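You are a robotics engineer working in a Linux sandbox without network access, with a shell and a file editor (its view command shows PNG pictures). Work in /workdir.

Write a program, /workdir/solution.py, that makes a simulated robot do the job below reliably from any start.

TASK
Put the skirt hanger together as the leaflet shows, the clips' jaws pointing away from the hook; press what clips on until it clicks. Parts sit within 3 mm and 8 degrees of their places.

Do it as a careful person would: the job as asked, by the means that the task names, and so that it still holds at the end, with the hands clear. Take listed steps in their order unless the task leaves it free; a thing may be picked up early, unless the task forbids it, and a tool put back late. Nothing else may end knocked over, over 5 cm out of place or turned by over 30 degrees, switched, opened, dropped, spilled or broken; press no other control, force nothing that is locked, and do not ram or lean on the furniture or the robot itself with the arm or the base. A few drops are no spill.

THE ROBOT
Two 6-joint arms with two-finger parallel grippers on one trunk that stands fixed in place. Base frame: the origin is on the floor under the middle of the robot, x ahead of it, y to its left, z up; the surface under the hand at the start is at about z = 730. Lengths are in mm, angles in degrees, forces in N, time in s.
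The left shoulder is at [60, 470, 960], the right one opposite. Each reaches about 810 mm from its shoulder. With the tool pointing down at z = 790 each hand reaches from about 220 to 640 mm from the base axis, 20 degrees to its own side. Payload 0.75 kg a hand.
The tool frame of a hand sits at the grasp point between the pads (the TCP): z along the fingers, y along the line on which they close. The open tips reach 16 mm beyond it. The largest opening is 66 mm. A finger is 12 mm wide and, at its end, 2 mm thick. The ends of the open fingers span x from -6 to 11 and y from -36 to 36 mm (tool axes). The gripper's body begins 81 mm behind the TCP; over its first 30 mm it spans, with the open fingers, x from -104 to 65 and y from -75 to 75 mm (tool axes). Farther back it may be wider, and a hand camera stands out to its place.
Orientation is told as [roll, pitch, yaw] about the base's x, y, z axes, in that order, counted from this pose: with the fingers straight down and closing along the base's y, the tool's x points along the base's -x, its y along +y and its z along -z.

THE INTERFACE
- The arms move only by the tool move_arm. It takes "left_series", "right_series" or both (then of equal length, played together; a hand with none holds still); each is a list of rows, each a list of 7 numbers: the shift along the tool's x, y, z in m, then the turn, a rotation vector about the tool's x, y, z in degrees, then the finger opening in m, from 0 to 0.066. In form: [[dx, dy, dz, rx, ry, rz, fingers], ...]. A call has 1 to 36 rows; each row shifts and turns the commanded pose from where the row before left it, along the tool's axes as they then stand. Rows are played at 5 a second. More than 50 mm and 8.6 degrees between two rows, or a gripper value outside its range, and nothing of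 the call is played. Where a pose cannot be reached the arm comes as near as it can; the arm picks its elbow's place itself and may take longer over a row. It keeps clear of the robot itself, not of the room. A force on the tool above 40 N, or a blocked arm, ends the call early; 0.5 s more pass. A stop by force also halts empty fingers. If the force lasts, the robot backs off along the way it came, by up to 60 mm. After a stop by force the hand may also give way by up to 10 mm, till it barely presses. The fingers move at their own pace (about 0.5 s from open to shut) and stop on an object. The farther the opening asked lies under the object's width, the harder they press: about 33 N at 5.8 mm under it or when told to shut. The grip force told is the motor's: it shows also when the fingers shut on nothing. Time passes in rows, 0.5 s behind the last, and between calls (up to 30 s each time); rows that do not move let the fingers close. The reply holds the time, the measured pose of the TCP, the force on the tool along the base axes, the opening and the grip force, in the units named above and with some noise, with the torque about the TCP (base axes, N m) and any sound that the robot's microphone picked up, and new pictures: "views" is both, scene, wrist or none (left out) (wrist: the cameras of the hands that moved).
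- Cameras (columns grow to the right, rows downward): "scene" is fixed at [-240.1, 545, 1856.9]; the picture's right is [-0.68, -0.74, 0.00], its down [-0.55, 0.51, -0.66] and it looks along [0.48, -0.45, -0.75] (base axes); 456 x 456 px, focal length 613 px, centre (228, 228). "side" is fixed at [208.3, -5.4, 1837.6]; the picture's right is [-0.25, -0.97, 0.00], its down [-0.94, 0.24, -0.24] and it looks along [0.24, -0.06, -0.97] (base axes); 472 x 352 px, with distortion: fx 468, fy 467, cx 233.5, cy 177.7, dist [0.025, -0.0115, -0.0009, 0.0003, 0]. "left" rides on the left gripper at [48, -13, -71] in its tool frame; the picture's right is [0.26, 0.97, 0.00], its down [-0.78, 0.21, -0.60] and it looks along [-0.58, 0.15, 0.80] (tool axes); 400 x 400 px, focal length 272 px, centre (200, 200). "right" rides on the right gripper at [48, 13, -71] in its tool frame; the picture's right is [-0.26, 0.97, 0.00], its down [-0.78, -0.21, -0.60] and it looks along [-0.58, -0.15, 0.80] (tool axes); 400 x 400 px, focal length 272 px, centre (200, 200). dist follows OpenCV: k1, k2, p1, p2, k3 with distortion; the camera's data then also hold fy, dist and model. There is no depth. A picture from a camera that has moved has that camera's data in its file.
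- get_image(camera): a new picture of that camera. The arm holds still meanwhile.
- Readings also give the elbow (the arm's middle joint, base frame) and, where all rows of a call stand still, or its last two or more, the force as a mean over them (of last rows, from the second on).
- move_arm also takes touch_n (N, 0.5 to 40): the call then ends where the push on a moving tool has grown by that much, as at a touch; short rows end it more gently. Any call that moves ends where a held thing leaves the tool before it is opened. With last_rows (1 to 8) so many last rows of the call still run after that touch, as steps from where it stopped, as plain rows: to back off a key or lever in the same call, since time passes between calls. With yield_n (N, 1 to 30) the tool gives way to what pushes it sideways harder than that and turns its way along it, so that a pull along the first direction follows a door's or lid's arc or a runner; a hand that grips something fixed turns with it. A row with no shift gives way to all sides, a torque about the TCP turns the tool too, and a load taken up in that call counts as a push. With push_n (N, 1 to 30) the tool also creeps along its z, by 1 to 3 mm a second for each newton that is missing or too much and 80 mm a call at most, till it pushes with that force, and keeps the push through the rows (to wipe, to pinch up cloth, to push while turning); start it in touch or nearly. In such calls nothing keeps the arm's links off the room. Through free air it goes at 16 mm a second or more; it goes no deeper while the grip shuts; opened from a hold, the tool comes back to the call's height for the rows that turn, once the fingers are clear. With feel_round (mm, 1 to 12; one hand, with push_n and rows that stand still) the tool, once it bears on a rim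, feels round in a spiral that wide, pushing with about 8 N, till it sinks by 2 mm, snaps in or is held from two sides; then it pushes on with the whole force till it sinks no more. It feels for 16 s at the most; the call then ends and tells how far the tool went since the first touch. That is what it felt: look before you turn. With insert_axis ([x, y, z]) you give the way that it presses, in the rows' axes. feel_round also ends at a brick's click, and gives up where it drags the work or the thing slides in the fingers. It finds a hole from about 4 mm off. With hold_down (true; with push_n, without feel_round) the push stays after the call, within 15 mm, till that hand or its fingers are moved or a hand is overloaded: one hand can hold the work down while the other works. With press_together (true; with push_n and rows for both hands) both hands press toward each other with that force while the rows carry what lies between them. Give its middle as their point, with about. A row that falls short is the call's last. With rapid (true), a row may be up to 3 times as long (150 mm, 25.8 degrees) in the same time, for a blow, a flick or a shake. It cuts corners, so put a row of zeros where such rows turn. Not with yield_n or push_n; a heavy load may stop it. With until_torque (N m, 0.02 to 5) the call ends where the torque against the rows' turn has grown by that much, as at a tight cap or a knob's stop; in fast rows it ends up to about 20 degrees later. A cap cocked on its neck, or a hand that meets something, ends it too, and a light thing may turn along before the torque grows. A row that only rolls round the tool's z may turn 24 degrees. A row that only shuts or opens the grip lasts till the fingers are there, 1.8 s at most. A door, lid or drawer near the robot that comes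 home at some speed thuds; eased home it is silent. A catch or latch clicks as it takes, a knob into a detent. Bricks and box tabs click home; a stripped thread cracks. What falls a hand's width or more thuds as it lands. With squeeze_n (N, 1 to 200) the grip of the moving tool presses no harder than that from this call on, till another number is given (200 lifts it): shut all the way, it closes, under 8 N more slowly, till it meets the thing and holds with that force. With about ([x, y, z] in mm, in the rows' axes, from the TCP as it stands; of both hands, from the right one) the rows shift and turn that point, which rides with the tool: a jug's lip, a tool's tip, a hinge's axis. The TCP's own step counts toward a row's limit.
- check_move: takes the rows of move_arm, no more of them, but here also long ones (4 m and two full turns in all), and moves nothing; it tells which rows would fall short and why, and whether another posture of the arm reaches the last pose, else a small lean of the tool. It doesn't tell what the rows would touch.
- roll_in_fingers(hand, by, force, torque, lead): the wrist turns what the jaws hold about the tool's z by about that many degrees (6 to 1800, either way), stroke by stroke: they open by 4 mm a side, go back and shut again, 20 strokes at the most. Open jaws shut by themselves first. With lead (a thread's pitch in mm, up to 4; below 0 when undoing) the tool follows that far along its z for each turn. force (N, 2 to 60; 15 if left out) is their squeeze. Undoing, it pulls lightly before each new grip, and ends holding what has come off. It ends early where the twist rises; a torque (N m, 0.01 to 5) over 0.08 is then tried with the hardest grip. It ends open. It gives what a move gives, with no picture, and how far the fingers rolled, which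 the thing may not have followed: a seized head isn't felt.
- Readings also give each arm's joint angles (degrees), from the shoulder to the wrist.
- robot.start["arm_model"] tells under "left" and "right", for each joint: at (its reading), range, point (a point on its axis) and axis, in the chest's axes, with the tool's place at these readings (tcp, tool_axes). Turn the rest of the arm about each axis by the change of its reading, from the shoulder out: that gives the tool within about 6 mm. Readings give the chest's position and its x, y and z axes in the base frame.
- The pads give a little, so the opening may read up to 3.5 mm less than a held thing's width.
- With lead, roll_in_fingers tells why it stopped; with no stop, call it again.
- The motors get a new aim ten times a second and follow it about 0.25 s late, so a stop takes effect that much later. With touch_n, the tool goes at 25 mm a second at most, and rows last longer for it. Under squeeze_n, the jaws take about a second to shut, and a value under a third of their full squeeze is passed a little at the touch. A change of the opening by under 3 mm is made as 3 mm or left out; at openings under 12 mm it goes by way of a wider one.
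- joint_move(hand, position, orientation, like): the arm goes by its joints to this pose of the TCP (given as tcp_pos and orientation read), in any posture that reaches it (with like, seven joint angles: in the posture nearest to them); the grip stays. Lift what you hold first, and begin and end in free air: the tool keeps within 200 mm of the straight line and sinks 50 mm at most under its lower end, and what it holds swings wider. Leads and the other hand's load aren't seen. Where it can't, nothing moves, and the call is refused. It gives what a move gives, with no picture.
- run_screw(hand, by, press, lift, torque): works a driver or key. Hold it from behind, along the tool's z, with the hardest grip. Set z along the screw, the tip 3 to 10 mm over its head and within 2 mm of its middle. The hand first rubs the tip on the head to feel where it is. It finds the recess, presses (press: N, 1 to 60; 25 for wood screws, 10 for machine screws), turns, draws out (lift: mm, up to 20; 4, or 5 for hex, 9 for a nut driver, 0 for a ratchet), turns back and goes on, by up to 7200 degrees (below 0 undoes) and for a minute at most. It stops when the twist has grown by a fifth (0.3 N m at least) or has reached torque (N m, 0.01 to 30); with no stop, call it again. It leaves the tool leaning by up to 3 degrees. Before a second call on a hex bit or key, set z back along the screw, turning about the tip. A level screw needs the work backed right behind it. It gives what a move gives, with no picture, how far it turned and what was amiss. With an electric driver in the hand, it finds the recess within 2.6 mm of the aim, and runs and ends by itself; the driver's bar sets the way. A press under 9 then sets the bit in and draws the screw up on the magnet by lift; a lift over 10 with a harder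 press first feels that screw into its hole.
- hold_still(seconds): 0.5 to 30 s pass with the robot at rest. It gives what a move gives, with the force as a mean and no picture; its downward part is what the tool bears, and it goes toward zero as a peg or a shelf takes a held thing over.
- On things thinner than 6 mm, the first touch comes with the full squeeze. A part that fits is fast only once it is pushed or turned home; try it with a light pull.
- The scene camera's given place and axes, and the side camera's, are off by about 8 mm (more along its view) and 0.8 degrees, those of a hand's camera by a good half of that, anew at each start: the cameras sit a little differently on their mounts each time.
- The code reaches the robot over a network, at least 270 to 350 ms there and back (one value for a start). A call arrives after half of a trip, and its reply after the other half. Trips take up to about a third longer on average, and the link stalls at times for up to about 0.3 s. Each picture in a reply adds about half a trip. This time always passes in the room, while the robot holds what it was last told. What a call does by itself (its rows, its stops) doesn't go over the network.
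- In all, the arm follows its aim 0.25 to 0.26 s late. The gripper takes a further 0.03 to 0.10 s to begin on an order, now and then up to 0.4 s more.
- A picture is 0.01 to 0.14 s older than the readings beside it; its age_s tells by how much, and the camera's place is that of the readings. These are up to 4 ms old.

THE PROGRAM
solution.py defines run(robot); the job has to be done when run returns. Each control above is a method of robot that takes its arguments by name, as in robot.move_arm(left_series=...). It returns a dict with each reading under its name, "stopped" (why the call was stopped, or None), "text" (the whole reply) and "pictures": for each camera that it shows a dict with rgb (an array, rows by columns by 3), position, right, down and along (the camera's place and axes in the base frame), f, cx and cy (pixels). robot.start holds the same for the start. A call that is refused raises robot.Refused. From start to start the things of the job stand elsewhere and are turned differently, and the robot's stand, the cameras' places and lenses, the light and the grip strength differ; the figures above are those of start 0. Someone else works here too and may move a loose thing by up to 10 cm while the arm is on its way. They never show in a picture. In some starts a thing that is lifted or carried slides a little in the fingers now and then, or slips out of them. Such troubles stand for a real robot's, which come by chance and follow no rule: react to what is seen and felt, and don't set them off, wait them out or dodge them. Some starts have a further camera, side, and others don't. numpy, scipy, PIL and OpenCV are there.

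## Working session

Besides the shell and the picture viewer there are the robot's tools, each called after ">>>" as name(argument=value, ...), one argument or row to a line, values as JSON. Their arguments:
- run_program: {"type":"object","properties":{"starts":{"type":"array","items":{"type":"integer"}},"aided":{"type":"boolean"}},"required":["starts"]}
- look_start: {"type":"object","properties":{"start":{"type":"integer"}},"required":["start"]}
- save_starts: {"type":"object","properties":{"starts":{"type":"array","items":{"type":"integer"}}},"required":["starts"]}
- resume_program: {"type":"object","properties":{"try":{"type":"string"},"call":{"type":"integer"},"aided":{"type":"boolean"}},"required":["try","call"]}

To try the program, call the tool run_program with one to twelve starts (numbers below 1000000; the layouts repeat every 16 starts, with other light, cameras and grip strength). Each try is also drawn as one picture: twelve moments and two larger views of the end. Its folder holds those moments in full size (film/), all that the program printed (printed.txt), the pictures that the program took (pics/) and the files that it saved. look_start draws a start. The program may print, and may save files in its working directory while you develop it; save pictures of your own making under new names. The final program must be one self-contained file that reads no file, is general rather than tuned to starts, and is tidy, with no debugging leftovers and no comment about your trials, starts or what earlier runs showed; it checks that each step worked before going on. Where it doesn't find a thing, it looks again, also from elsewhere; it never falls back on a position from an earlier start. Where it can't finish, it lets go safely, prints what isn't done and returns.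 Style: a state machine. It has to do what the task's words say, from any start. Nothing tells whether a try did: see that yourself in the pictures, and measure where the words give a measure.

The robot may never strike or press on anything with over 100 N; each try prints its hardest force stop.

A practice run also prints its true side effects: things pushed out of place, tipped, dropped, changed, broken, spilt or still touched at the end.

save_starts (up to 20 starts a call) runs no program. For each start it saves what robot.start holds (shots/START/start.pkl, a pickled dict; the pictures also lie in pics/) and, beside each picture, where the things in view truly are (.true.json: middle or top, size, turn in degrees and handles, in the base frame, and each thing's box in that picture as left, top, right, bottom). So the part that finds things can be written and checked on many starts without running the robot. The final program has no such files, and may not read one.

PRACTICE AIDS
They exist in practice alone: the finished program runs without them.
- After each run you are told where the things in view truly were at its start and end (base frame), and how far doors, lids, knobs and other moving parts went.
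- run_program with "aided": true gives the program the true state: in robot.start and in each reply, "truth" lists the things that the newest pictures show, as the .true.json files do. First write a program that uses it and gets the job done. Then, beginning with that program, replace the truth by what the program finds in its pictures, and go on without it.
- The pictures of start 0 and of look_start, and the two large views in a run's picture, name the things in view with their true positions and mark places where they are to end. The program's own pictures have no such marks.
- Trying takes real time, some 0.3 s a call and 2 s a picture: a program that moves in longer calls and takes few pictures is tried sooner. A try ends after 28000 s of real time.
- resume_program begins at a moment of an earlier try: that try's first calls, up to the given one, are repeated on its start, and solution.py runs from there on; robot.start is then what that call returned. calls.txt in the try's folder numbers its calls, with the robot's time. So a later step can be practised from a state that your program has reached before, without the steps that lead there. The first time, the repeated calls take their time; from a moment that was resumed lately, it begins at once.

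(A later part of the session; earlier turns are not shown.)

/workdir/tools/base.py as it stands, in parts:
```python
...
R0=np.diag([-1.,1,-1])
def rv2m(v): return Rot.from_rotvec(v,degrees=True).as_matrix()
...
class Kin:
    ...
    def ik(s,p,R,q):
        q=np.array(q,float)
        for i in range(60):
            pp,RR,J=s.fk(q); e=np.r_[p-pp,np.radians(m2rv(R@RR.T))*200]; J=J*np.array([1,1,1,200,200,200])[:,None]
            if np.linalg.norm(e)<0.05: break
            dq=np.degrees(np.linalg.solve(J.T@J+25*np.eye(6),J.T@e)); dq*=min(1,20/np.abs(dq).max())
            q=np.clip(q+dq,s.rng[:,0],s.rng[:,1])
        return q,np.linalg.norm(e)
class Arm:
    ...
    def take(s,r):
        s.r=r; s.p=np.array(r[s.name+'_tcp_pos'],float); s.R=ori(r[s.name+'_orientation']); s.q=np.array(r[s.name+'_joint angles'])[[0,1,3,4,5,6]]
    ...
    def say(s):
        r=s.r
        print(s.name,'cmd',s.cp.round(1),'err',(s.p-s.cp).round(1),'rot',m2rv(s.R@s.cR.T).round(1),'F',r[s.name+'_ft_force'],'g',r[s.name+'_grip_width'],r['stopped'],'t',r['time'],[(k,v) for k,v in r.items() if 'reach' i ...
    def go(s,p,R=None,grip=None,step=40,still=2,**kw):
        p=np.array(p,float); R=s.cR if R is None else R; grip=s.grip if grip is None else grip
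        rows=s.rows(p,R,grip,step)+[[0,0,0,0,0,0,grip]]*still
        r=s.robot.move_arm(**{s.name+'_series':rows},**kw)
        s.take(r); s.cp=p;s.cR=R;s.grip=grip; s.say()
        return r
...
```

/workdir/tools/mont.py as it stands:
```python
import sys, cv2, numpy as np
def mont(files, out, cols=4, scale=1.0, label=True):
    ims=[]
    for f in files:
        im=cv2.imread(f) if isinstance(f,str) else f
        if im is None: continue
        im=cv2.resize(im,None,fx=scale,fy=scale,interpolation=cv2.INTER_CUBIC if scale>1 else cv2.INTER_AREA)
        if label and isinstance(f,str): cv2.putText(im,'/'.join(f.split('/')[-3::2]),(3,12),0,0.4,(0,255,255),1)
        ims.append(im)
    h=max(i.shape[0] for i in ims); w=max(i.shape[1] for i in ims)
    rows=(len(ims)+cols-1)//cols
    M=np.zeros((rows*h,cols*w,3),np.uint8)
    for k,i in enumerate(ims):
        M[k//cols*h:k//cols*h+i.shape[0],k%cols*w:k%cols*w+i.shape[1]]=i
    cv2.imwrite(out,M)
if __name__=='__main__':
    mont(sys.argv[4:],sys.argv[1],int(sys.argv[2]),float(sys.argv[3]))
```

>>> run_program(
  starts=[0],
)

```text
start 0: the program ran to its end; ended at 48 s after 18 calls; force stops 0; side effects: none; picture: runs/004_start0/film.png
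truly, at the start (base frame, mm): hanger frame middle [410.0, -50.0, 741.0], turned -90.0 degrees; clip bar middle [450.0, 180.0, 748.0], turned 0.0 degrees; clip bar middle [450.0, 223.0, 748.0], turned 0.0 degrees; clip bar middle [450.0, 266.0, 748.0], turned 0.0 degrees; side strip middle [450.0, 310.0, 747.0], turned -90.0 degrees; side strip middle [450.0, 356.0, 747.0], turned -90.0 degrees; skirt clip middle [335.0, -321.0, 745.0], turned -86.0 degrees; skirt clip middle [335.0, -394.0, 745.0], turned -95.0 degrees; skirt clip middle [335.0, -470.0, 745.0], turned -88.0 degrees; skirt clip middle [413.0, -321.0, 745.0], turned -86.0 degrees; skirt clip middle [413.0, -394.0, 745.0], turned -95.0 degrees; skirt clip middle [413.0, -470.0, 745.0], turned -88.0 degrees; hanger hook middle [534.0, -340.0, 746.0], turned -90.0 degrees; head plate middle [472.0, -455.0, 739.0], turned -90.0 degrees; size marker middle [523.0, -455.0, 743.0], turned -90.0 degrees; corner cap middle [575.0, -425.0, 742.0], turned 0.0 degrees
truly, at the end (base frame, mm): hanger frame middle [410.0, -50.0, 741.0], turned -90.0 degrees; clip bar middle [450.0, 180.0, 748.0], turned 0.0 degrees; clip bar middle [450.0, 223.0, 748.0], turned 0.0 degrees; clip bar middle [450.0, 266.0, 748.0], turned 0.0 degrees; side strip middle [450.0, 310.0, 747.0], turned -90.0 degrees; side strip middle [450.0, 356.0, 747.0], turned -90.0 degrees; skirt clip middle [335.0, -321.0, 745.0], turned -86.0 degrees; skirt clip middle [335.0, -394.0, 745.0], turned -95.0 degrees; skirt clip middle [335.0, -470.0, 745.0], turned -88.0 degrees; skirt clip middle [413.0, -321.0, 745.0], turned -86.0 degrees; skirt clip middle [413.0, -394.0, 745.0], turned -95.0 degrees; skirt clip middle [413.0, -470.0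, 745.0], turned -88.0 degrees; hanger hook middle [534.0, -340.0, 746.0], turned -90.0 degrees; head plate middle [472.0, -455.0, 739.0], turned -90.0 degrees; size marker middle [523.0, -455.0, 743.0], turned -90.0 degrees; corner cap middle [575.0, -425.0, 742.0], turned 0.0 degrees
solution.py:62: UserWarning: Gimbal lock detected. Setting third angle to zero since it is not possible to uniquely determine all angles.
  A.jump([520,250*sg,1020],R,like=[35,45,70,35,-40,150])
left cmd [ 520.  250. 1020.] err [ -0.8  -3.8 -16. ] rot [ 1.5  1.9 -0.7] F [5.2, -4.1, -2.2] g 65.9 None t 3.8 []
left cmd [704.2 159.5 984.6] err [ -4.1  -4.1 -15.9] rot [ 0.5  1.7 -0.2] F [-6.6, 4.5, 1.6] g 65.9 None t 6.2 []
left cmd [664.2 159.5 909.8] err [ 1.3  2.2 -8.9] rot [0.5 1.1 0.5] F [1.3, 0.1, 3.0] g 65.9 None t 8.1 []
left cmd [704.2  59.5 984.6] err [  0.9   1.8 -18.3] rot [0.7 1.5 0.3] F [-10.6, 6.8, 3.0] g 65.9 None t 10.2 []
left cmd [664.2  59.5 909.8] err [ -0.1   4.6 -29.7] rot [1.6 2.2 0.4] F [6.6, -4.9, -4.0] g 65.9 None t 12.1 []
left cmd [ 520.  250. 1020.] err [  0.   -3.9 -15.5] rot [ 1.1  1.7 -0.2] F [3.9, -4.4, -4.0] g 65.9 None t 15.0 []
left cmd [450. 250. 950.] err [ -6.    0.2 -18.1] rot [ 0.9  2.2 -0.2] F [0.5, -1.6, -3.6] g 65.9 None t 17.9 []
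left cmd [606.  105.1 806.3] err [ -3.    6.6 -11.1] rot [ 1.   1.2 -0.1] F [-9.0, 6.1, 1.9] g 65.9 None t 20.5 []
left cmd [ 350.  350. 1000.] err [ 0.1 -2.7 -7.1] rot [ 0.7  1.  -0.5] F [4.8, -2.3, -0.1] g 65.9 None t 24.0 []
right cmd [ 520. -250. 1020.] err [ 1.4 -1.8 -4.9] rot [-0.6  0.8  0. ] F [1.5, -0.1, 2.3] g 65.9 None t 27.7 []
right cmd [704.2 -89.5 984.6] err [  0.1  -3.5 -17.3] rot [-0.7  1.8 -0.1] F [-8.5, -8.1, 1.9] g 65.9 None t 30.3 []
right cmd [664.2 -89.5 909.8] err [  0.8  -2.4 -10.3] rot [-0.6  1.2 -0. ] F [1.6, 2.4, 2.0] g 65.9 None t 32.2 []
right cmd [ 704.2 -189.5  984.6] err [ -0.7  -1.1 -30.7] rot [-1.1  2.4 -0.1] F [6.7, 2.9, -3.3] g 65.9 None t 34.4 []
right cmd [ 664.2 -189.5  909.8] err [ 0.5 -2.  -8.3] rot [-0.5  1.  -0.4] F [1.5, 1.8, 2.2] g 65.9 None t 36.3 []
right cmd [ 520. -250. 1020.] err [  2.9  -0.5 -16.3] rot [-0.6  1.6 -0.3] F [5.6, 2.7, -3.7] g 65.9 None t 38.6 []
right cmd [ 450. -250.  950.] err [ -6.4  -1.5 -18.1] rot [-1.   2.4 -0.3] F [0.0, 0.8, -4.2] g 65.9 None t 41.6 []
right cmd [ 606.  -135.1  806.3] err [ -5.   -5.8 -14. ] rot [-0.9  1.5 -0.2] F [-9.0, -5.7, 1.3] g 65.9 None t 44.2 []
right cmd [ 350. -350. 1000.] err [ 0.7  1.4 -6.6] rot [-0.6  1.   0.3] F [4.6, 1.6, 0.8] g 65.9 None t 47.5 []
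```

```bash
cd /workdir; ls runs/004_start0/pics/*.png | grep -v 000_; python3 tools/mont.py v/a.png 4 1.1 $(ls runs/004_start0/pics/*.png | grep -v 000_)
```

```text
runs/004_start0/pics/002_left.png
runs/004_start0/pics/004_left.png
runs/004_start0/pics/005_left.png
runs/004_start0/pics/006_left.png
runs/004_start0/pics/011_left.png
runs/004_start0/pics/015_right.png
runs/004_start0/pics/017_right.png
runs/004_start0/pics/018_right.png
runs/004_start0/pics/019_right.png
runs/004_start0/pics/024_right.png
```

View /workdir/v/a.png

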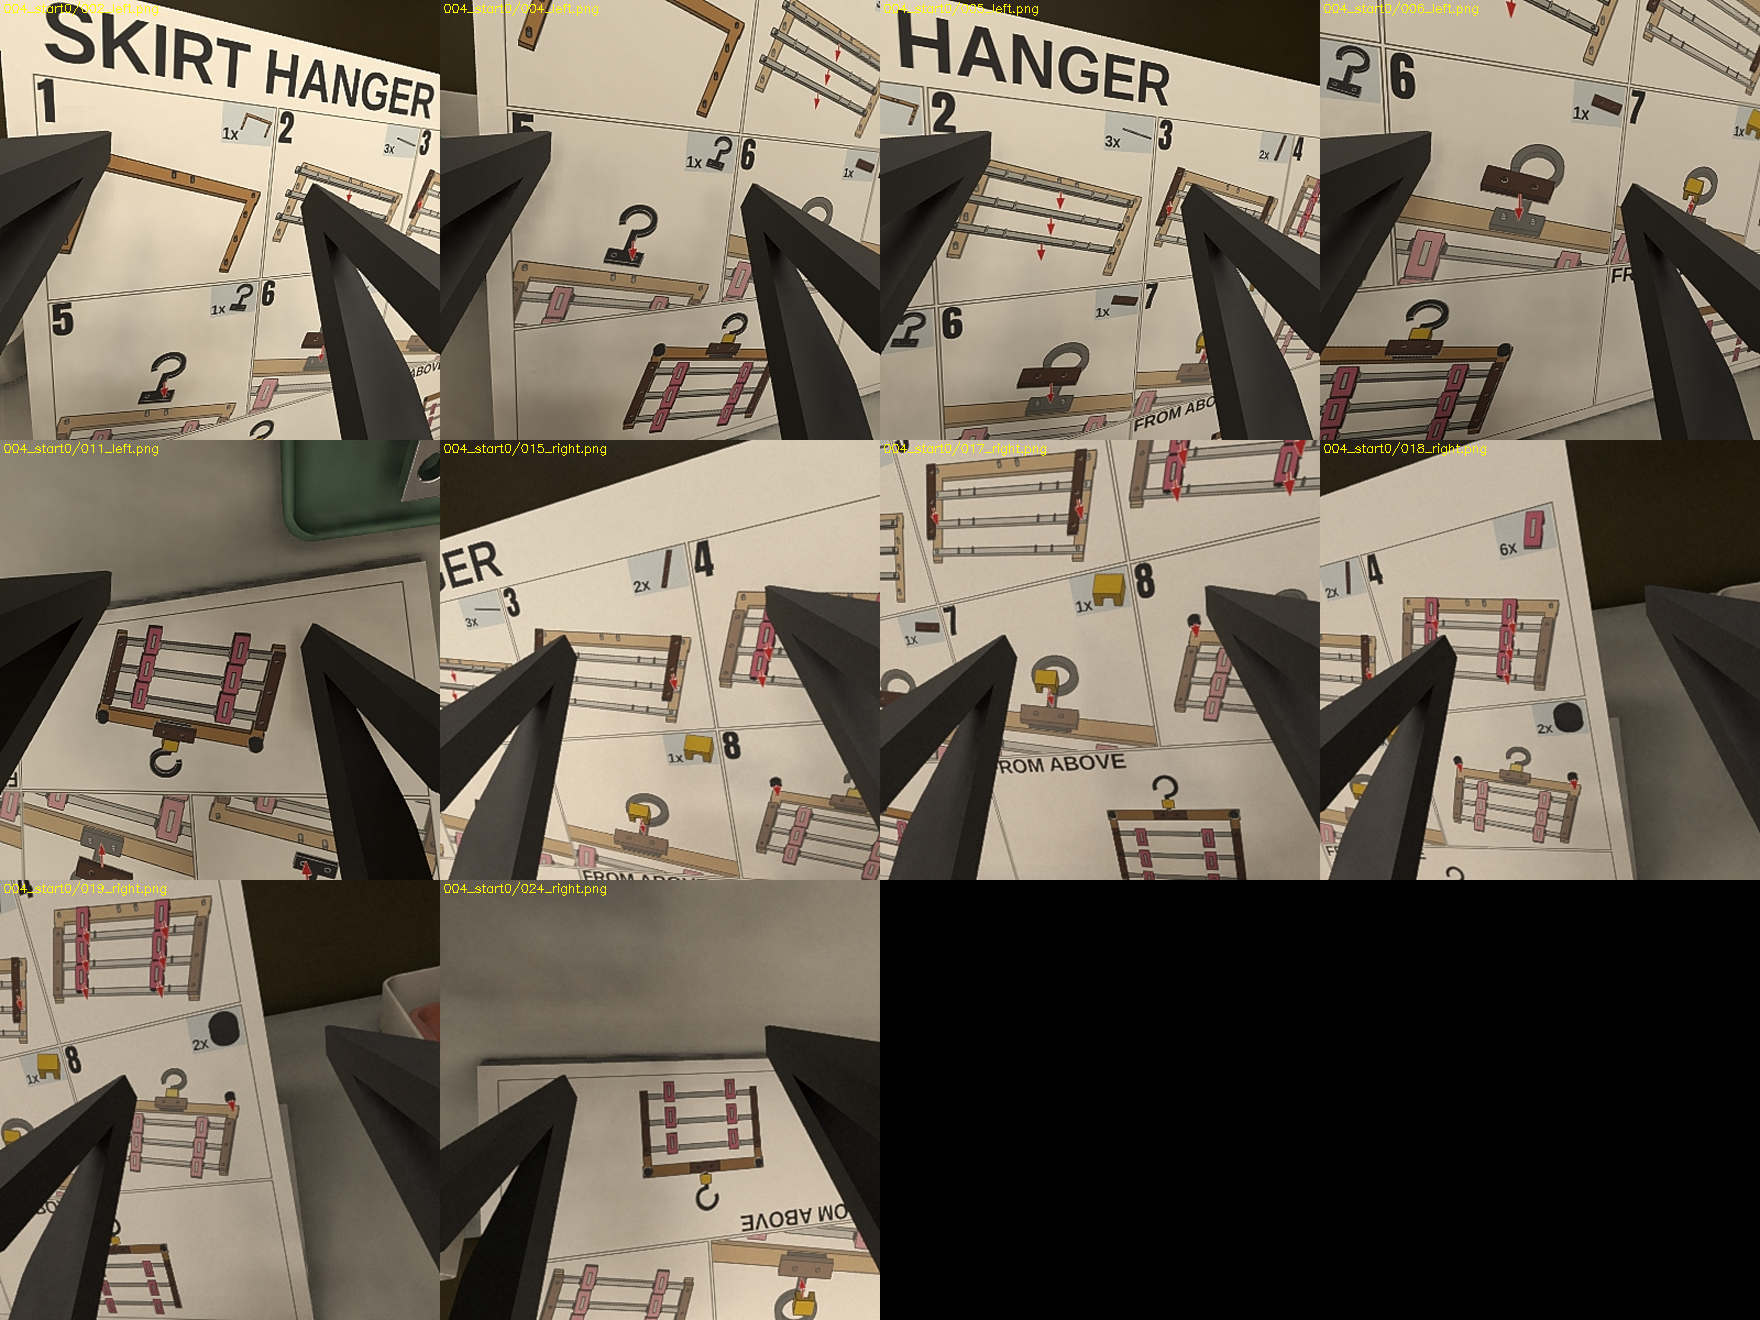

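View /workdir/runs/004_start0/film.png

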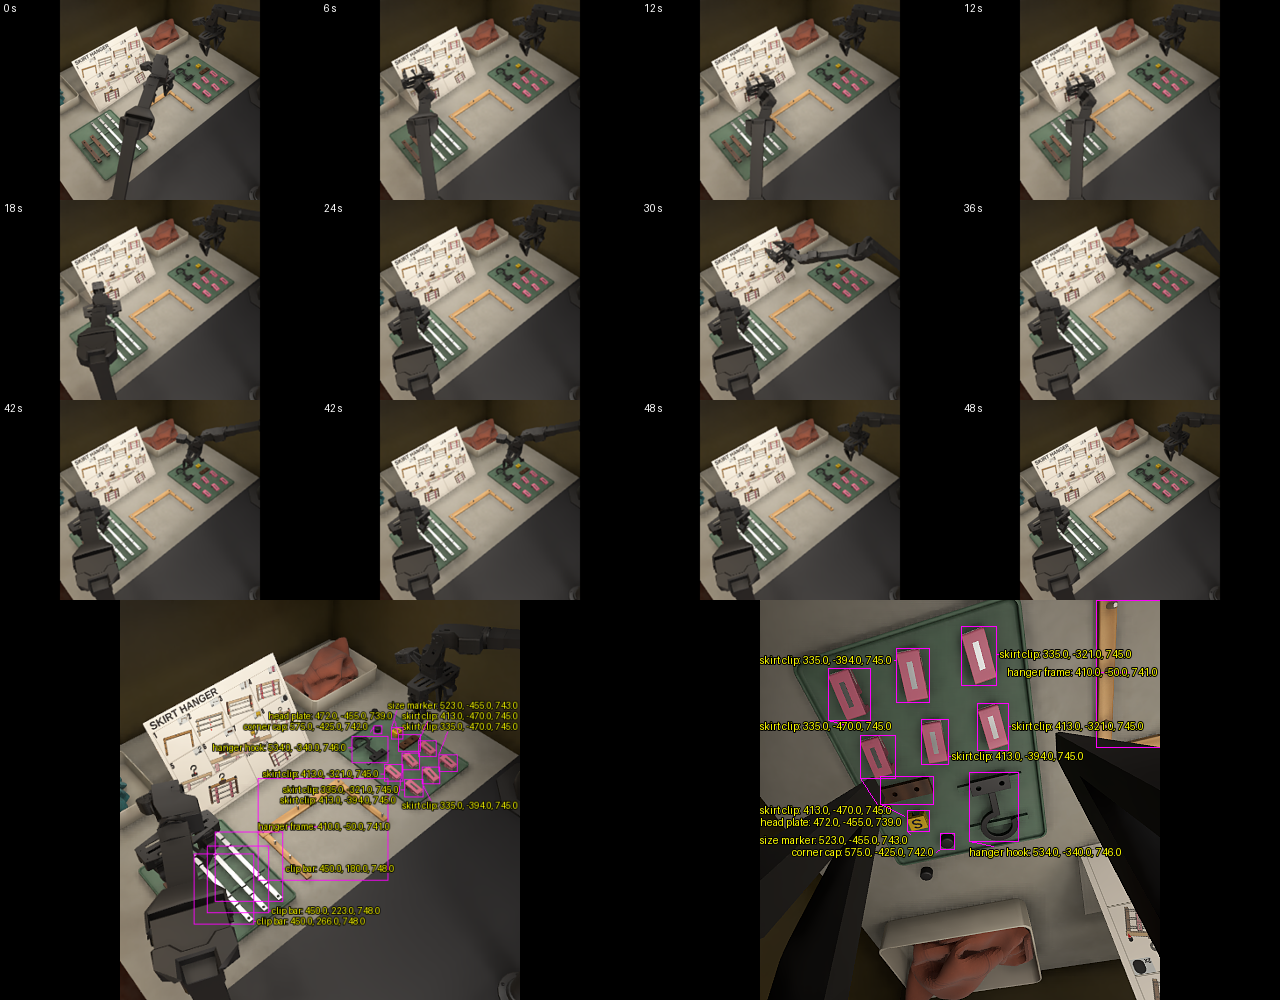

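```bash
cd /workdir
cat tools/base.py > solution.py; cat >> solution.py <<'E'
def run(robot):
    L=Arm(robot,'left'); Rr=Arm(robot,'right')
    log=[robot.start]
    def look(A,tgt,d,yaw,pitch=0):
        sg=1 if A is L else -1
        cam=np.array([48,-13*sg,-71.]); al=np.array([-0.58,0.15*sg,0.8])
        R=rv2m([0,0,yaw])@rv2m([0,pitch,0])@R0
        p=np.array(tgt)-R@al*d-R@cam+[0,0,10]
        r=A.go(p,R,views='wrist'); log.append(r)
    L.go([350,300,950],R0)
    look(L,[560,200,750],130,0)
    look(L,[520,200,750],130,-70)
    look(L,[450,200,750],140,-70)
    look(L,[380,200,750],130,-70)
    look(L,[450,330,750],150,-70)
    look(L,[500,330,750],130,0)
    look(L,[480,90,740],140,-70,-10)
    look(L,[380,90,740],140,-70,-10)
    L.go([350,300,950],R0)
    look(Rr,[335,-321,750],125,0)
    look(Rr,[335,-321,750],125,80)
    look(Rr,[413,-321,750],125,150)
    look(Rr,[413,-321,760],130,80,-25)
    look(Rr,[534,-340,750],140,0)
    look(Rr,[534,-340,750],140,80)
    look(Rr,[500,-455,745],130,80)
    look(Rr,[523,-455,745],125,0,-15)
    look(Rr,[580,-440,745],125,0)
    look(Rr,[580,-440,745],125,0,25)
    Rr.go([450,-300,850],R0)
    look(Rr,[495,-50,745],135,40,-10)
    look(Rr,[480,-180,745],135,40,0)
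    pickle.dump(log,open('log.pkl','wb'))
E
```

```text
(no output)
```

>>> run_program(
  starts=[0],
  aided=true,
)

```text
start 0: the program ran to its end; ended at 62 s after 23 calls; force stops 0; side effects: none; picture: runs/005_start0/film.png
truly, at the start (base frame, mm): hanger frame middle [410.0, -50.0, 741.0], turned -90.0 degrees; clip bar middle [450.0, 180.0, 748.0], turned 0.0 degrees; clip bar middle [450.0, 223.0, 748.0], turned 0.0 degrees; clip bar middle [450.0, 266.0, 748.0], turned 0.0 degrees; side strip middle [450.0, 310.0, 747.0], turned -90.0 degrees; side strip middle [450.0, 356.0, 747.0], turned -90.0 degrees; skirt clip middle [335.0, -321.0, 745.0], turned -86.0 degrees; skirt clip middle [335.0, -394.0, 745.0], turned -95.0 degrees; skirt clip middle [335.0, -470.0, 745.0], turned -88.0 degrees; skirt clip middle [413.0, -321.0, 745.0], turned -86.0 degrees; skirt clip middle [413.0, -394.0, 745.0], turned -95.0 degrees; skirt clip middle [413.0, -470.0, 745.0], turned -88.0 degrees; hanger hook middle [534.0, -340.0, 746.0], turned -90.0 degrees; head plate middle [472.0, -455.0, 739.0], turned -90.0 degrees; size marker middle [523.0, -455.0, 743.0], turned -90.0 degrees; corner cap middle [575.0, -425.0, 742.0], turned 0.0 degrees
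truly, at the end (base frame, mm): hanger frame middle [410.0, -50.0, 741.0], turned -90.0 degrees; clip bar middle [450.0, 180.0, 748.0], turned 0.0 degrees; clip bar middle [450.0, 223.0, 748.0], turned 0.0 degrees; clip bar middle [450.0, 266.0, 748.0], turned 0.0 degrees; side strip middle [450.0, 310.0, 747.0], turned -90.0 degrees; side strip middle [450.0, 356.0, 747.0], turned -90.0 degrees; skirt clip middle [335.0, -321.0, 745.0], turned -86.0 degrees; skirt clip middle [335.0, -394.0, 745.0], turned -95.0 degrees; skirt clip middle [335.0, -470.0, 745.0], turned -88.0 degrees; skirt clip middle [413.0, -321.0, 745.0], turned -86.0 degrees; skirt clip middle [413.0, -394.0, 745.0], turned -95.0 degrees; skirt clip middle [413.0, -470.0, 745.0], turned -88.0 degrees; hanger hook middle [534.0, -340.0, 746.0], turned -90.0 degrees; head plate middle [472.0, -455.0, 739.0], turned -90.0 degrees; size marker middle [523.0, -455.0, 743.0], turned -90.0 degrees; corner cap middle [575.0, -425.0, 742.0], turned 0.0 degrees
[]
left cmd [532.6 193.5 793. ] err [-1.7  0.   2. ] rot [-0.6  0.3 -0.1] F [-7.9, 4.5, 1.2] g 65.9 None t 5.3 []
left cmd [504.5 223.5 793. ] err [-4.4 -3.6 -9.7] rot [-0.4  1.1 -0.2] F [7.7, -4.8, -3.8] g 65.9 None t 8.4 []
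left cmd [431.1 228.5 801. ] err [-1.3 -0.3 -6.4] rot [-0.5  0.8 -0.2] F [5.3, -4.1, -2.5] g 65.9 None t 10.1 []
left cmd [364.5 223.5 793. ] err [ 0.4 -0.6 -3. ] rot [-0.5  0.6 -0. ] F [4.9, -2.9, -3.4] g 65.9 None t 11.8 []
left cmd [427.7 363.4 809. ] err [-6.4 -2.4 -6.8] rot [-0.9  1.3  0.1] F [0.9, -0.5, -4.2] g 65.9 None t 14.0 []
left cmd [472.6 323.5 793. ] err [-2.7  0.5  0.5] rot [-1.1  0.   0. ] F [-6.1, 3.1, 1.5] g 65.9 None t 17.1 []
left cmd [458.9 124.7 784.6] err [-0.7  1.   2.7] rot [-0.6  0.2  0.4] F [-5.6, 5.5, 1.5] g 65.9 None t 20.2 []
left cmd [358.9 124.7 784.6] err [ 0.9  0.3 -5.3] rot [ 0.1  0.4 -0.1] F [5.1, -4.3, -3.6] g 65.9 None t 22.2 []
left cmd [350. 300. 950.] err [-3.   0.5 -5.1] rot [-0.4  0.9 -0.6] F [2.3, -1.8, -2.0] g 65.9 None t 25.3 []
right cmd [ 310.5 -315.2  789. ] err [5.4 1.4 4.7] rot [ 0.4 -0.6  0. ] F [1.6, -0.2, 1.6] g 65.9 None t 27.9 []
right cmd [ 325.1 -344.1  789. ] err [2.9 3.8 3.2] rot [ 0.3 -0.7 -0.2] F [1.3, 1.1, 1.9] g 65.9 None t 31.4 []
right cmd [ 431.3 -338.2  789. ] err [-2.3  2.1  1.3] rot [ 0.2 -0.   0.2] F [-5.9, -1.8, 1.4] g 65.9 None t 34.5 []
right cmd [ 399.9 -358.1  788.3] err [ 0.7  3.8 -2.3] rot [0.5 0.6 0.1] F [5.2, 1.1, -3.5] g 65.9 None t 37.9 []
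right cmd [ 500.8 -332.   801. ] err [-1.5 -1.3  0.5] rot [0.1 0.2 0.1] F [-5.6, -3.0, 0.9] g 65.9 None t 41.4 []
right cmd [ 520.4 -371.3  801. ] err [-2.4  2.9  0.8] rot [ 0.3  0.5 -0.1] F [-6.5, -1.0, 2.1] g 65.9 None t 44.9 []
right cmd [ 488.8 -480.9  788. ] err [-0.8  3.  -6. ] rot [ 0.6  1.1 -0.4] F [6.7, 0.0, -3.4] g 65.9 None t 46.9 []
right cmd [ 491.8 -449.2  776.7] err [-0.8  0.9 -5.7] rot [0.4 1.  0. ] F [4.4, -0.3, -3.1] g 65.9 None t 50.4 []
right cmd [ 555.5 -434.2  784. ] err [-1.7  0.2 -0.5] rot [ 0.2  0.5 -0. ] F [-7.3, -0.3, 1.3] g 65.9 None t 52.1 []
right cmd [ 570.1 -434.2  791.6] err [ 0.   4.2 -0.4] rot [0.4 0.3 0.2] F [-13.9, -0.4, 1.4] g 65.9 None t 54.3 []
right cmd [ 450. -300.  850.] err [ 0.1  0.8 -5.4] rot [0.1 0.9 0.1] F [7.7, 2.5, -2.1] g 65.9 None t 56.7 []
right cmd [462.6 -67.8 786.2] err [-0.2 -1.4 -0.4] rot [-0.5  0.2 -0.3] F [-6.5, -6.0, 1.1] g 65.9 None t 59.2 []
right cmd [ 452.1 -193.9  792. ] err [-0.6 -0.1 -8. ] rot [-0.6  0.8 -0.2] F [6.8, 4.3, -3.0] g 65.9 None t 61.4 []
```

```bash
cd /workdir; python3 tools/mont.py v/a.png 4 1.1 $(ls runs/005_start0/pics/*left.png | grep -v 000_);python3 tools/mont.py v/b.png 4 1.1 $(ls runs/005_start0/pics/*right.png | grep -v 000_)
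```

```text
(no output)
```

View /workdir/v/a.png

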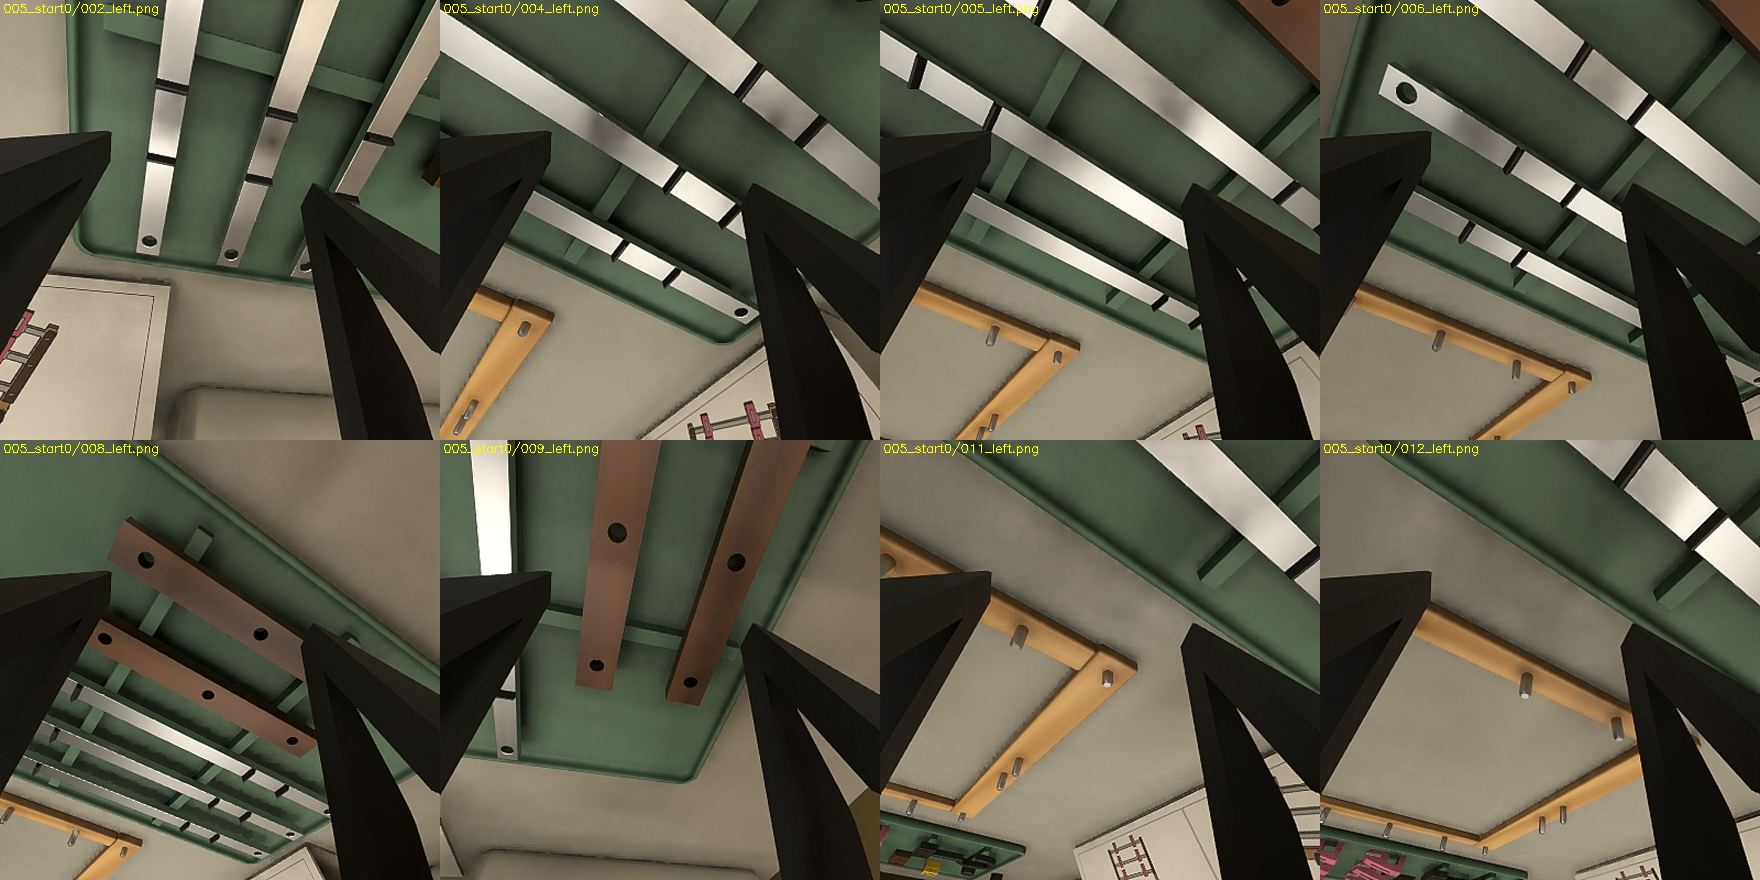

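View /workdir/v/b.png

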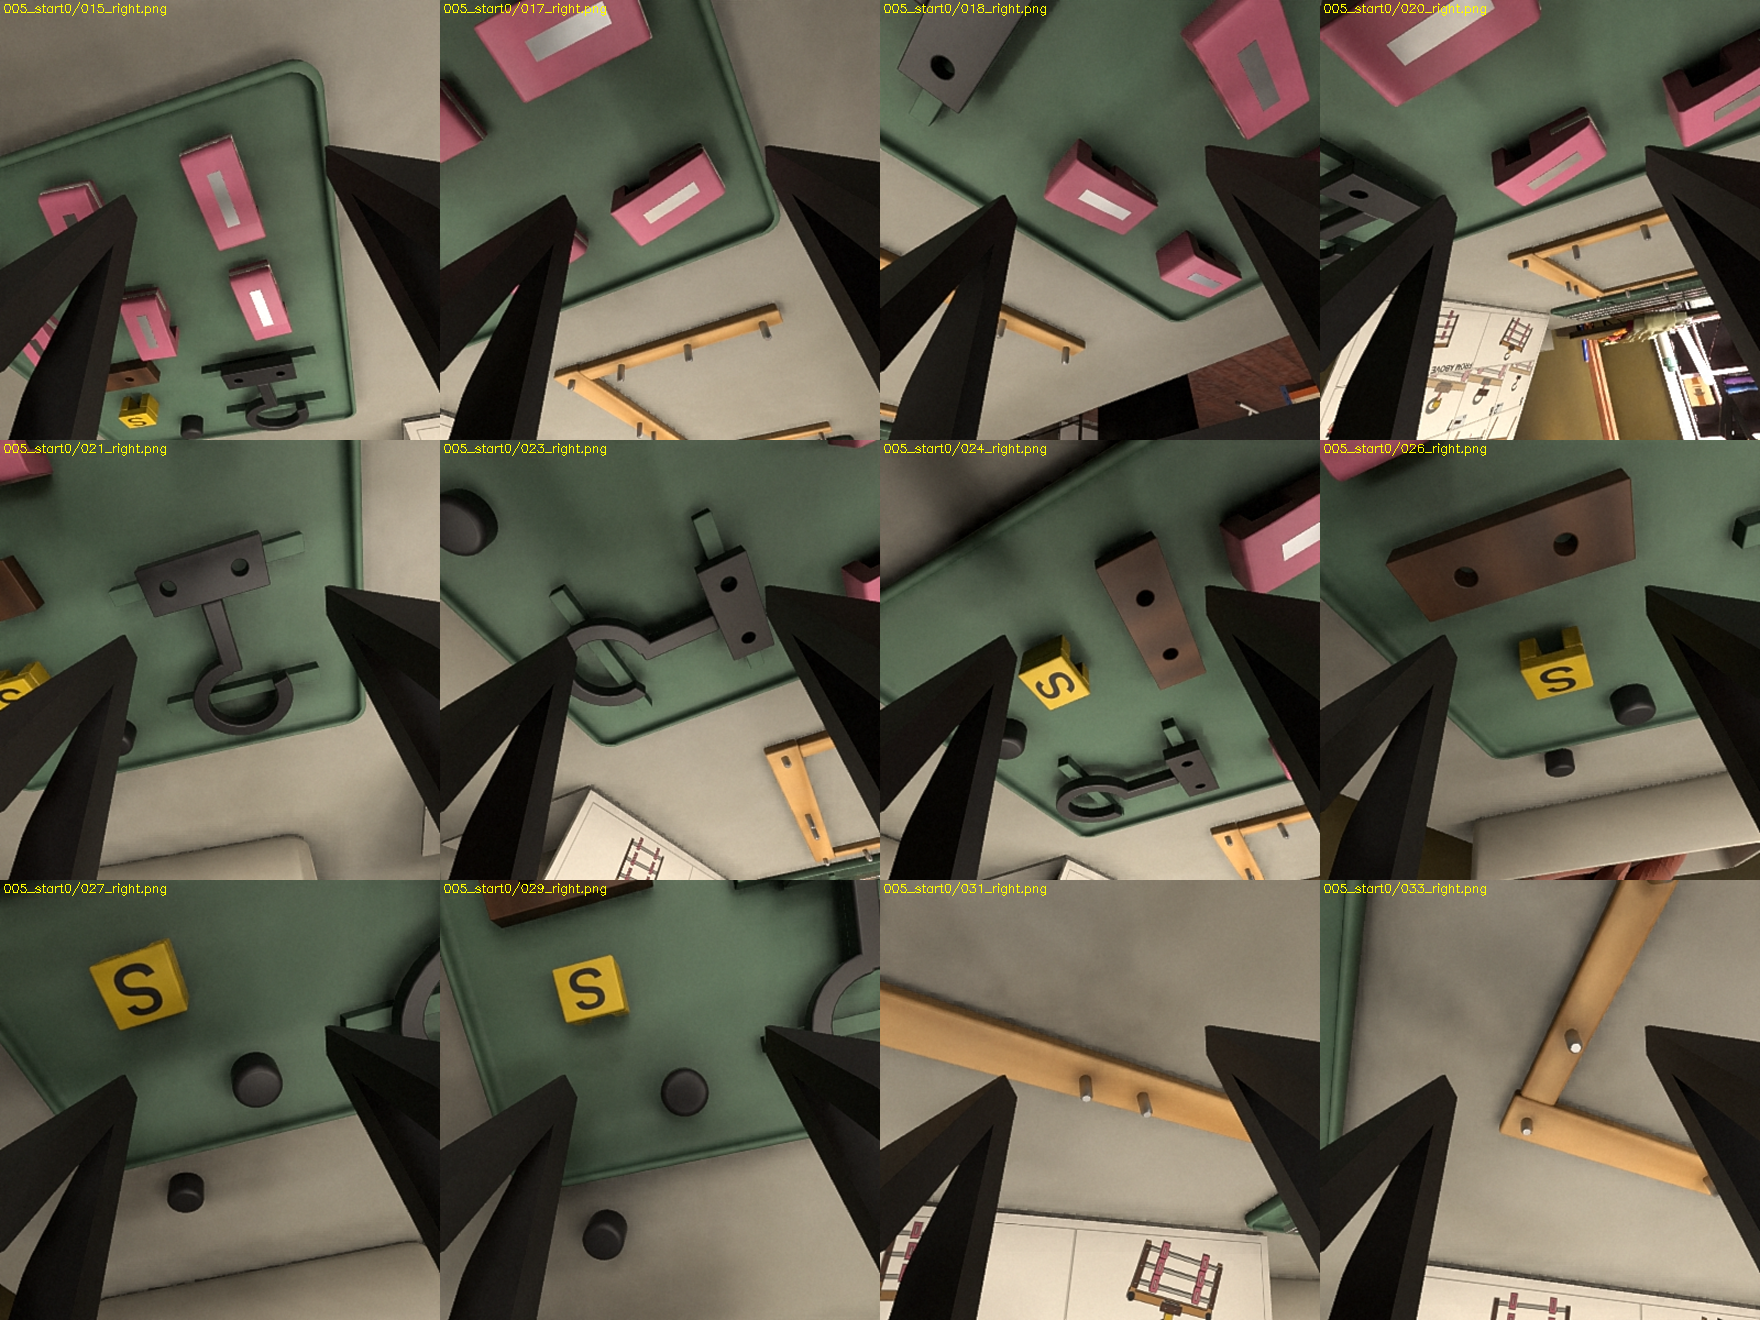

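```bash
cd /workdir; python3 - <<'E'
import cv2,numpy as np,sys
sys.path.insert(0,'tools'); from mont import mont
def crop(f,x,y,s=110,g=0.7):
    im=cv2.imread('runs/005_start0/pics/'+f+'.png'); c=im[max(0,y-s//2):y+s//2,max(0,x-s//2):x+s//2]
    c=(255*(c/255.)**g).astype(np.uint8)
    return cv2.resize(c,(440,440),interpolation=cv2.INTER_CUBIC)
mont([crop('033_right',210,190,130),crop('020_right',210,140,130),crop('017_right',208,175,130),crop('026_right',215,205,110),crop('006_left',120,110,150),crop('021_right',190,160,180),crop('027_right',232,180,80),crop('009_left',160,90,80)],'v/a.png',4)
E
```

```text
(no output)
```

View /workdir/v/a.png

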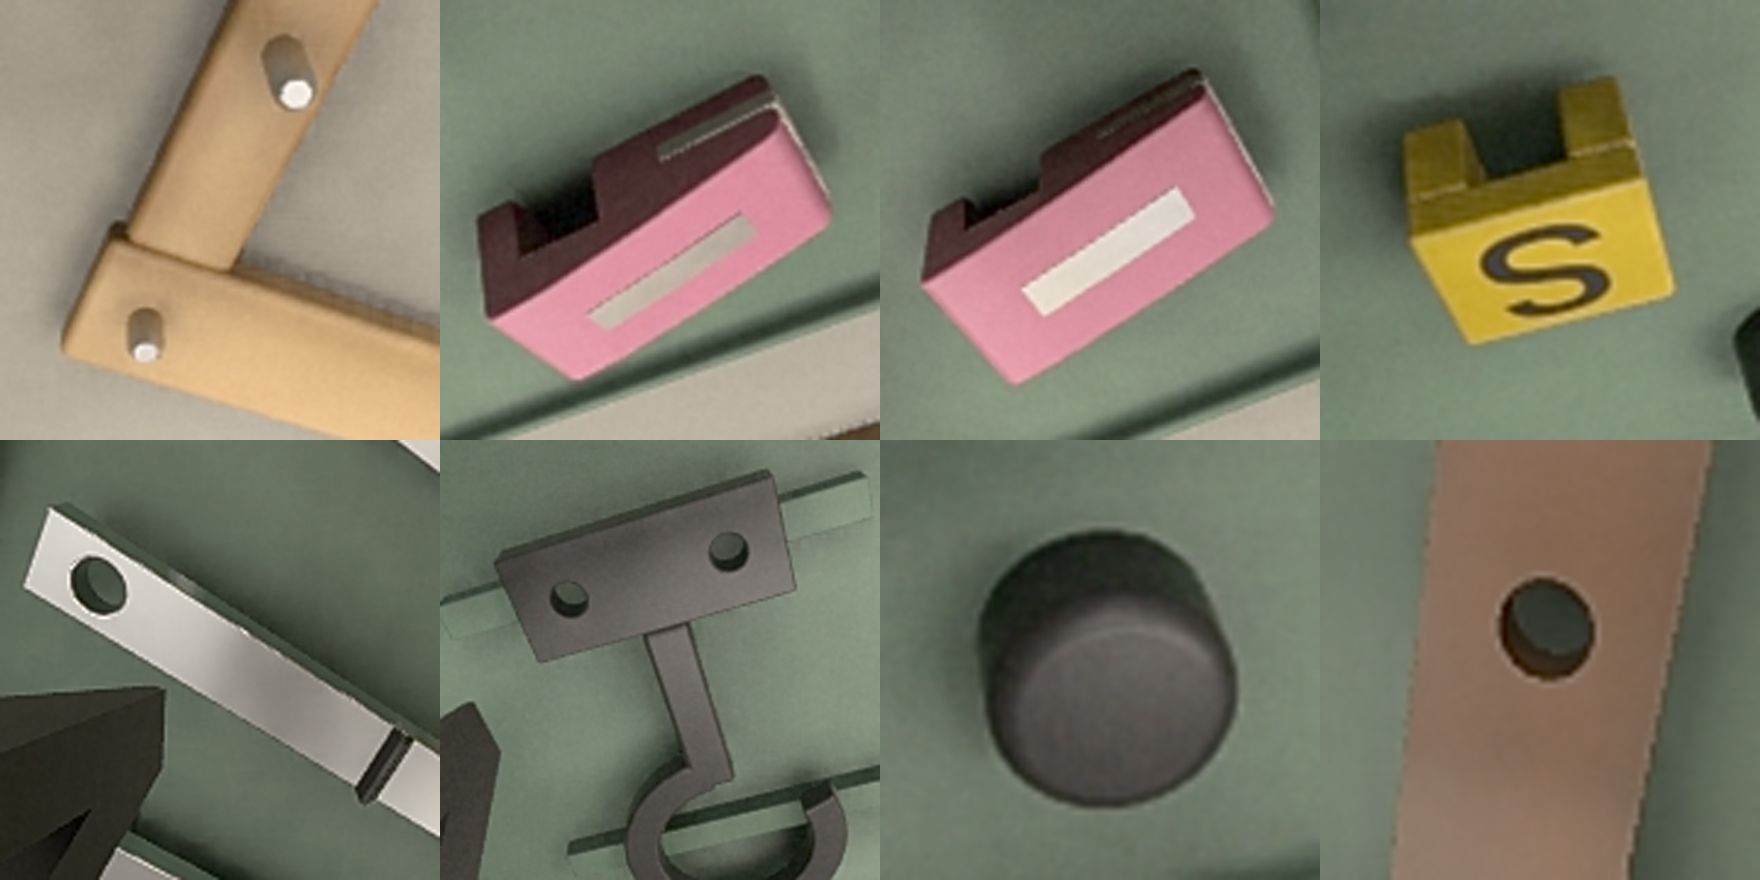

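```bash
cd /workdir; cat tools/base.py > solution.py; cat >> solution.py <<'E'
def run(robot):
    import builtins
    f=open('out.txt','w'); globals()['print']=lambda *a: builtins.print(*a,file=f)
    L=Arm(robot,'left'); Rr=Arm(robot,'right')
    log=[dict(r=robot.start)]
    rng=np.random.default_rng(1)
    def rec(A,r,tag): log.append(dict(r=r,arm=A.name,cp=A.cp.copy(),cR=A.cR.copy(),tag=tag))
    L.go([300,350,950],R0)
    for A,sg in ((Rr,-1),(L,1)):
        K=Kin(robot.start,A.name)
        cam=np.array([48,-13*sg,-71.]); al=np.array([-0.58,0.15*sg,0.8])
        A.go([380,100*sg-50,880],rv2m([0,0,-50*sg])@R0)
        for g in (0.066,0.045,0.03,0.02,0.012,0.0):
            rec(A,A.go(A.cp,grip=g,still=5,views='wrist'),'finger')
        A.grip=0.066
        n=0;yaw=-50*sg
        while n<22:
            tgt=np.array([rng.uniform(340,500),rng.uniform(-190,90),740])
            if n>=16: tgt=np.array([rng.uniform(380,520),rng.uniform(-470,-320) if sg<0 else rng.uniform(170,330),740])
            y2=-50*sg+rng.uniform(-130,130)
            if abs(y2-yaw)>110: continue
            az=np.arctan2(tgt[1]-470*sg,tgt[0]-60)
            R=rv2m(np.array([np.sin(az),-np.cos(az),0])*rng.uniform(0,25))@rv2m([0,0,y2])@R0
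            p=tgt-R@al*rng.uniform(150,270)-R@cam
            if p[2]<800 or p[0]>520: continue
            q,e=K.ik(p,R,A.q)
            if e>1 or q[2]<25 or q[1]>65 or abs(q[5])>165 or abs(q[3])>90: continue
            rec(A,A.go(p,R,views='wrist'),'view'); n+=1;yaw=y2
        A.go([400,250*sg,850],rv2m([0,0,-30*sg])@R0)
        A.go([400,130*sg-50,800])
        for ax in range(3):
            for d in [1,1,1,1,1,1,1,1,-1,-1,-1,-1,-1,-1,-1,-1,-1,-1]:
                rec(A,A.go(A.cp+np.eye(3)[ax]*d*1.5,still=1),'step%d'%ax)
        for i in range(3):
            r=robot.hold_still(seconds=3); A.take(r); A.say(); rec(A,r,'hold')
        A.go([300,350*sg,950],R0)
    pickle.dump(log,open('log.pkl','wb')); f.close()
E
```

```text
(no output)
```

>>> run_program(
  starts=[0,16],
)

```text
start 0: the program ran to its end; ended at 329 s after 179 calls; force stops 0; side effects: none; picture: runs/006_start0/film.png
truly, at the start (base frame, mm): hanger frame middle [410.0, -50.0, 741.0], turned -90.0 degrees; clip bar middle [450.0, 180.0, 748.0], turned 0.0 degrees; clip bar middle [450.0, 223.0, 748.0], turned 0.0 degrees; clip bar middle [450.0, 266.0, 748.0], turned 0.0 degrees; side strip middle [450.0, 310.0, 747.0], turned -90.0 degrees; side strip middle [450.0, 356.0, 747.0], turned -90.0 degrees; skirt clip middle [335.0, -321.0, 745.0], turned -86.0 degrees; skirt clip middle [335.0, -394.0, 745.0], turned -95.0 degrees; skirt clip middle [335.0, -470.0, 745.0], turned -88.0 degrees; skirt clip middle [413.0, -321.0, 745.0], turned -86.0 degrees; skirt clip middle [413.0, -394.0, 745.0], turned -95.0 degrees; skirt clip middle [413.0, -470.0, 745.0], turned -88.0 degrees; hanger hook middle [534.0, -340.0, 746.0], turned -90.0 degrees; head plate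 middle [472.0, -455.0, 739.0], turned -90.0 degrees; size marker middle [523.0, -455.0, 743.0], turned -90.0 degrees; corner cap middle [575.0, -425.0, 742.0], turned 0.0 degrees
truly, at the end (base frame, mm): hanger frame middle [410.0, -50.0, 741.0], turned -90.0 degrees; clip bar middle [450.0, 180.0, 748.0], turned 0.0 degrees; clip bar middle [450.0, 223.0, 748.0], turned 0.0 degrees; clip bar middle [450.0, 266.0, 748.0], turned 0.0 degrees; side strip middle [450.0, 310.0, 747.0], turned -90.0 degrees; side strip middle [450.0, 356.0, 747.0], turned -90.0 degrees; skirt clip middle [335.0, -321.0, 745.0], turned -86.0 degrees; skirt clip middle [335.0, -394.0, 745.0], turned -95.0 degrees; skirt clip middle [335.0, -470.0, 745.0], turned -88.0 degrees; skirt clip middle [413.0, -321.0, 745.0], turned -86.0 degrees; skirt clip middle [413.0, -394.0, 745.0], turned -95.0 degrees; skirt clip middle [413.0, -470.0, 745.0], turned -88.0 degrees; hanger hook middle [534.0, -340.0, 746.0], turned -90.0 degrees; head plate middle [472.0, -455.0, 739.0], turned -90.0 degrees; size marker middle [523.0, -455.0, 743.0], turned -90.0 degrees; corner cap middle [575.0, -425.0, 742.0], turned 0.0 degrees

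start 16: the program ran to its end; ended at 348 s after 179 calls; force stops 0; side effects: none; picture: runs/006_start16/film.png
truly, at the start (base frame, mm): hanger frame middle [410.0, -50.0, 741.0], turned -90.0 degrees; clip bar middle [450.0, 180.0, 748.0], turned 0.0 degrees; clip bar middle [450.0, 223.0, 748.0], turned 0.0 degrees; clip bar middle [450.0, 266.0, 748.0], turned 0.0 degrees; side strip middle [450.0, 310.0, 747.0], turned -90.0 degrees; side strip middle [450.0, 356.0, 747.0], turned -90.0 degrees; skirt clip middle [335.0, -321.0, 745.0], turned -86.0 degrees; skirt clip middle [335.0, -394.0, 745.0], turned -95.0 degrees; skirt clip middle [335.0, -470.0, 745.0], turned -88.0 degrees; skirt clip middle [413.0, -321.0, 745.0], turned -86.0 degrees; skirt clip middle [413.0, -394.0, 745.0], turned -95.0 degrees; skirt clip middle [413.0, -470.0, 745.0], turned -88.0 degrees; hanger hook middle [534.0, -340.0, 746.0], turned -90.0 degrees; head plate middle [472.0, -455.0, 739.0], turned -90.0 degrees; size marker middle [523.0, -455.0, 743.0], turned -90.0 degrees; corner cap middle [575.0, -425.0, 742.0], turned 0.0 degrees
truly, at the end (base frame, mm): hanger frame middle [410.0, -50.0, 741.0], turned -90.0 degrees; clip bar middle [450.0, 180.0, 748.0], turned 0.0 degrees; clip bar middle [450.0, 223.0, 748.0], turned 0.0 degrees; clip bar middle [450.0, 266.0, 748.0], turned 0.0 degrees; side strip middle [450.0, 310.0, 747.0], turned -90.0 degrees; side strip middle [450.0, 356.0, 747.0], turned -90.0 degrees; skirt clip middle [335.0, -321.0, 745.0], turned -86.0 degrees; skirt clip middle [335.0, -394.0, 745.0], turned -95.0 degrees; skirt clip middle [335.0, -470.0, 745.0], turned -88.0 degrees; skirt clip middle [413.0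, -321.0, 745.0], turned -86.0 degrees; skirt clip middle [413.0, -394.0, 745.0], turned -95.0 degrees; skirt clip middle [413.0, -470.0, 745.0], turned -88.0 degrees; hanger hook middle [534.0, -340.0, 746.0], turned -90.0 degrees; head plate middle [472.0, -455.0, 739.0], turned -90.0 degrees; size marker middle [523.0, -455.0, 743.0], turned -90.0 degrees; corner cap middle [575.0, -425.0, 742.0], turned 0.0 degrees
```

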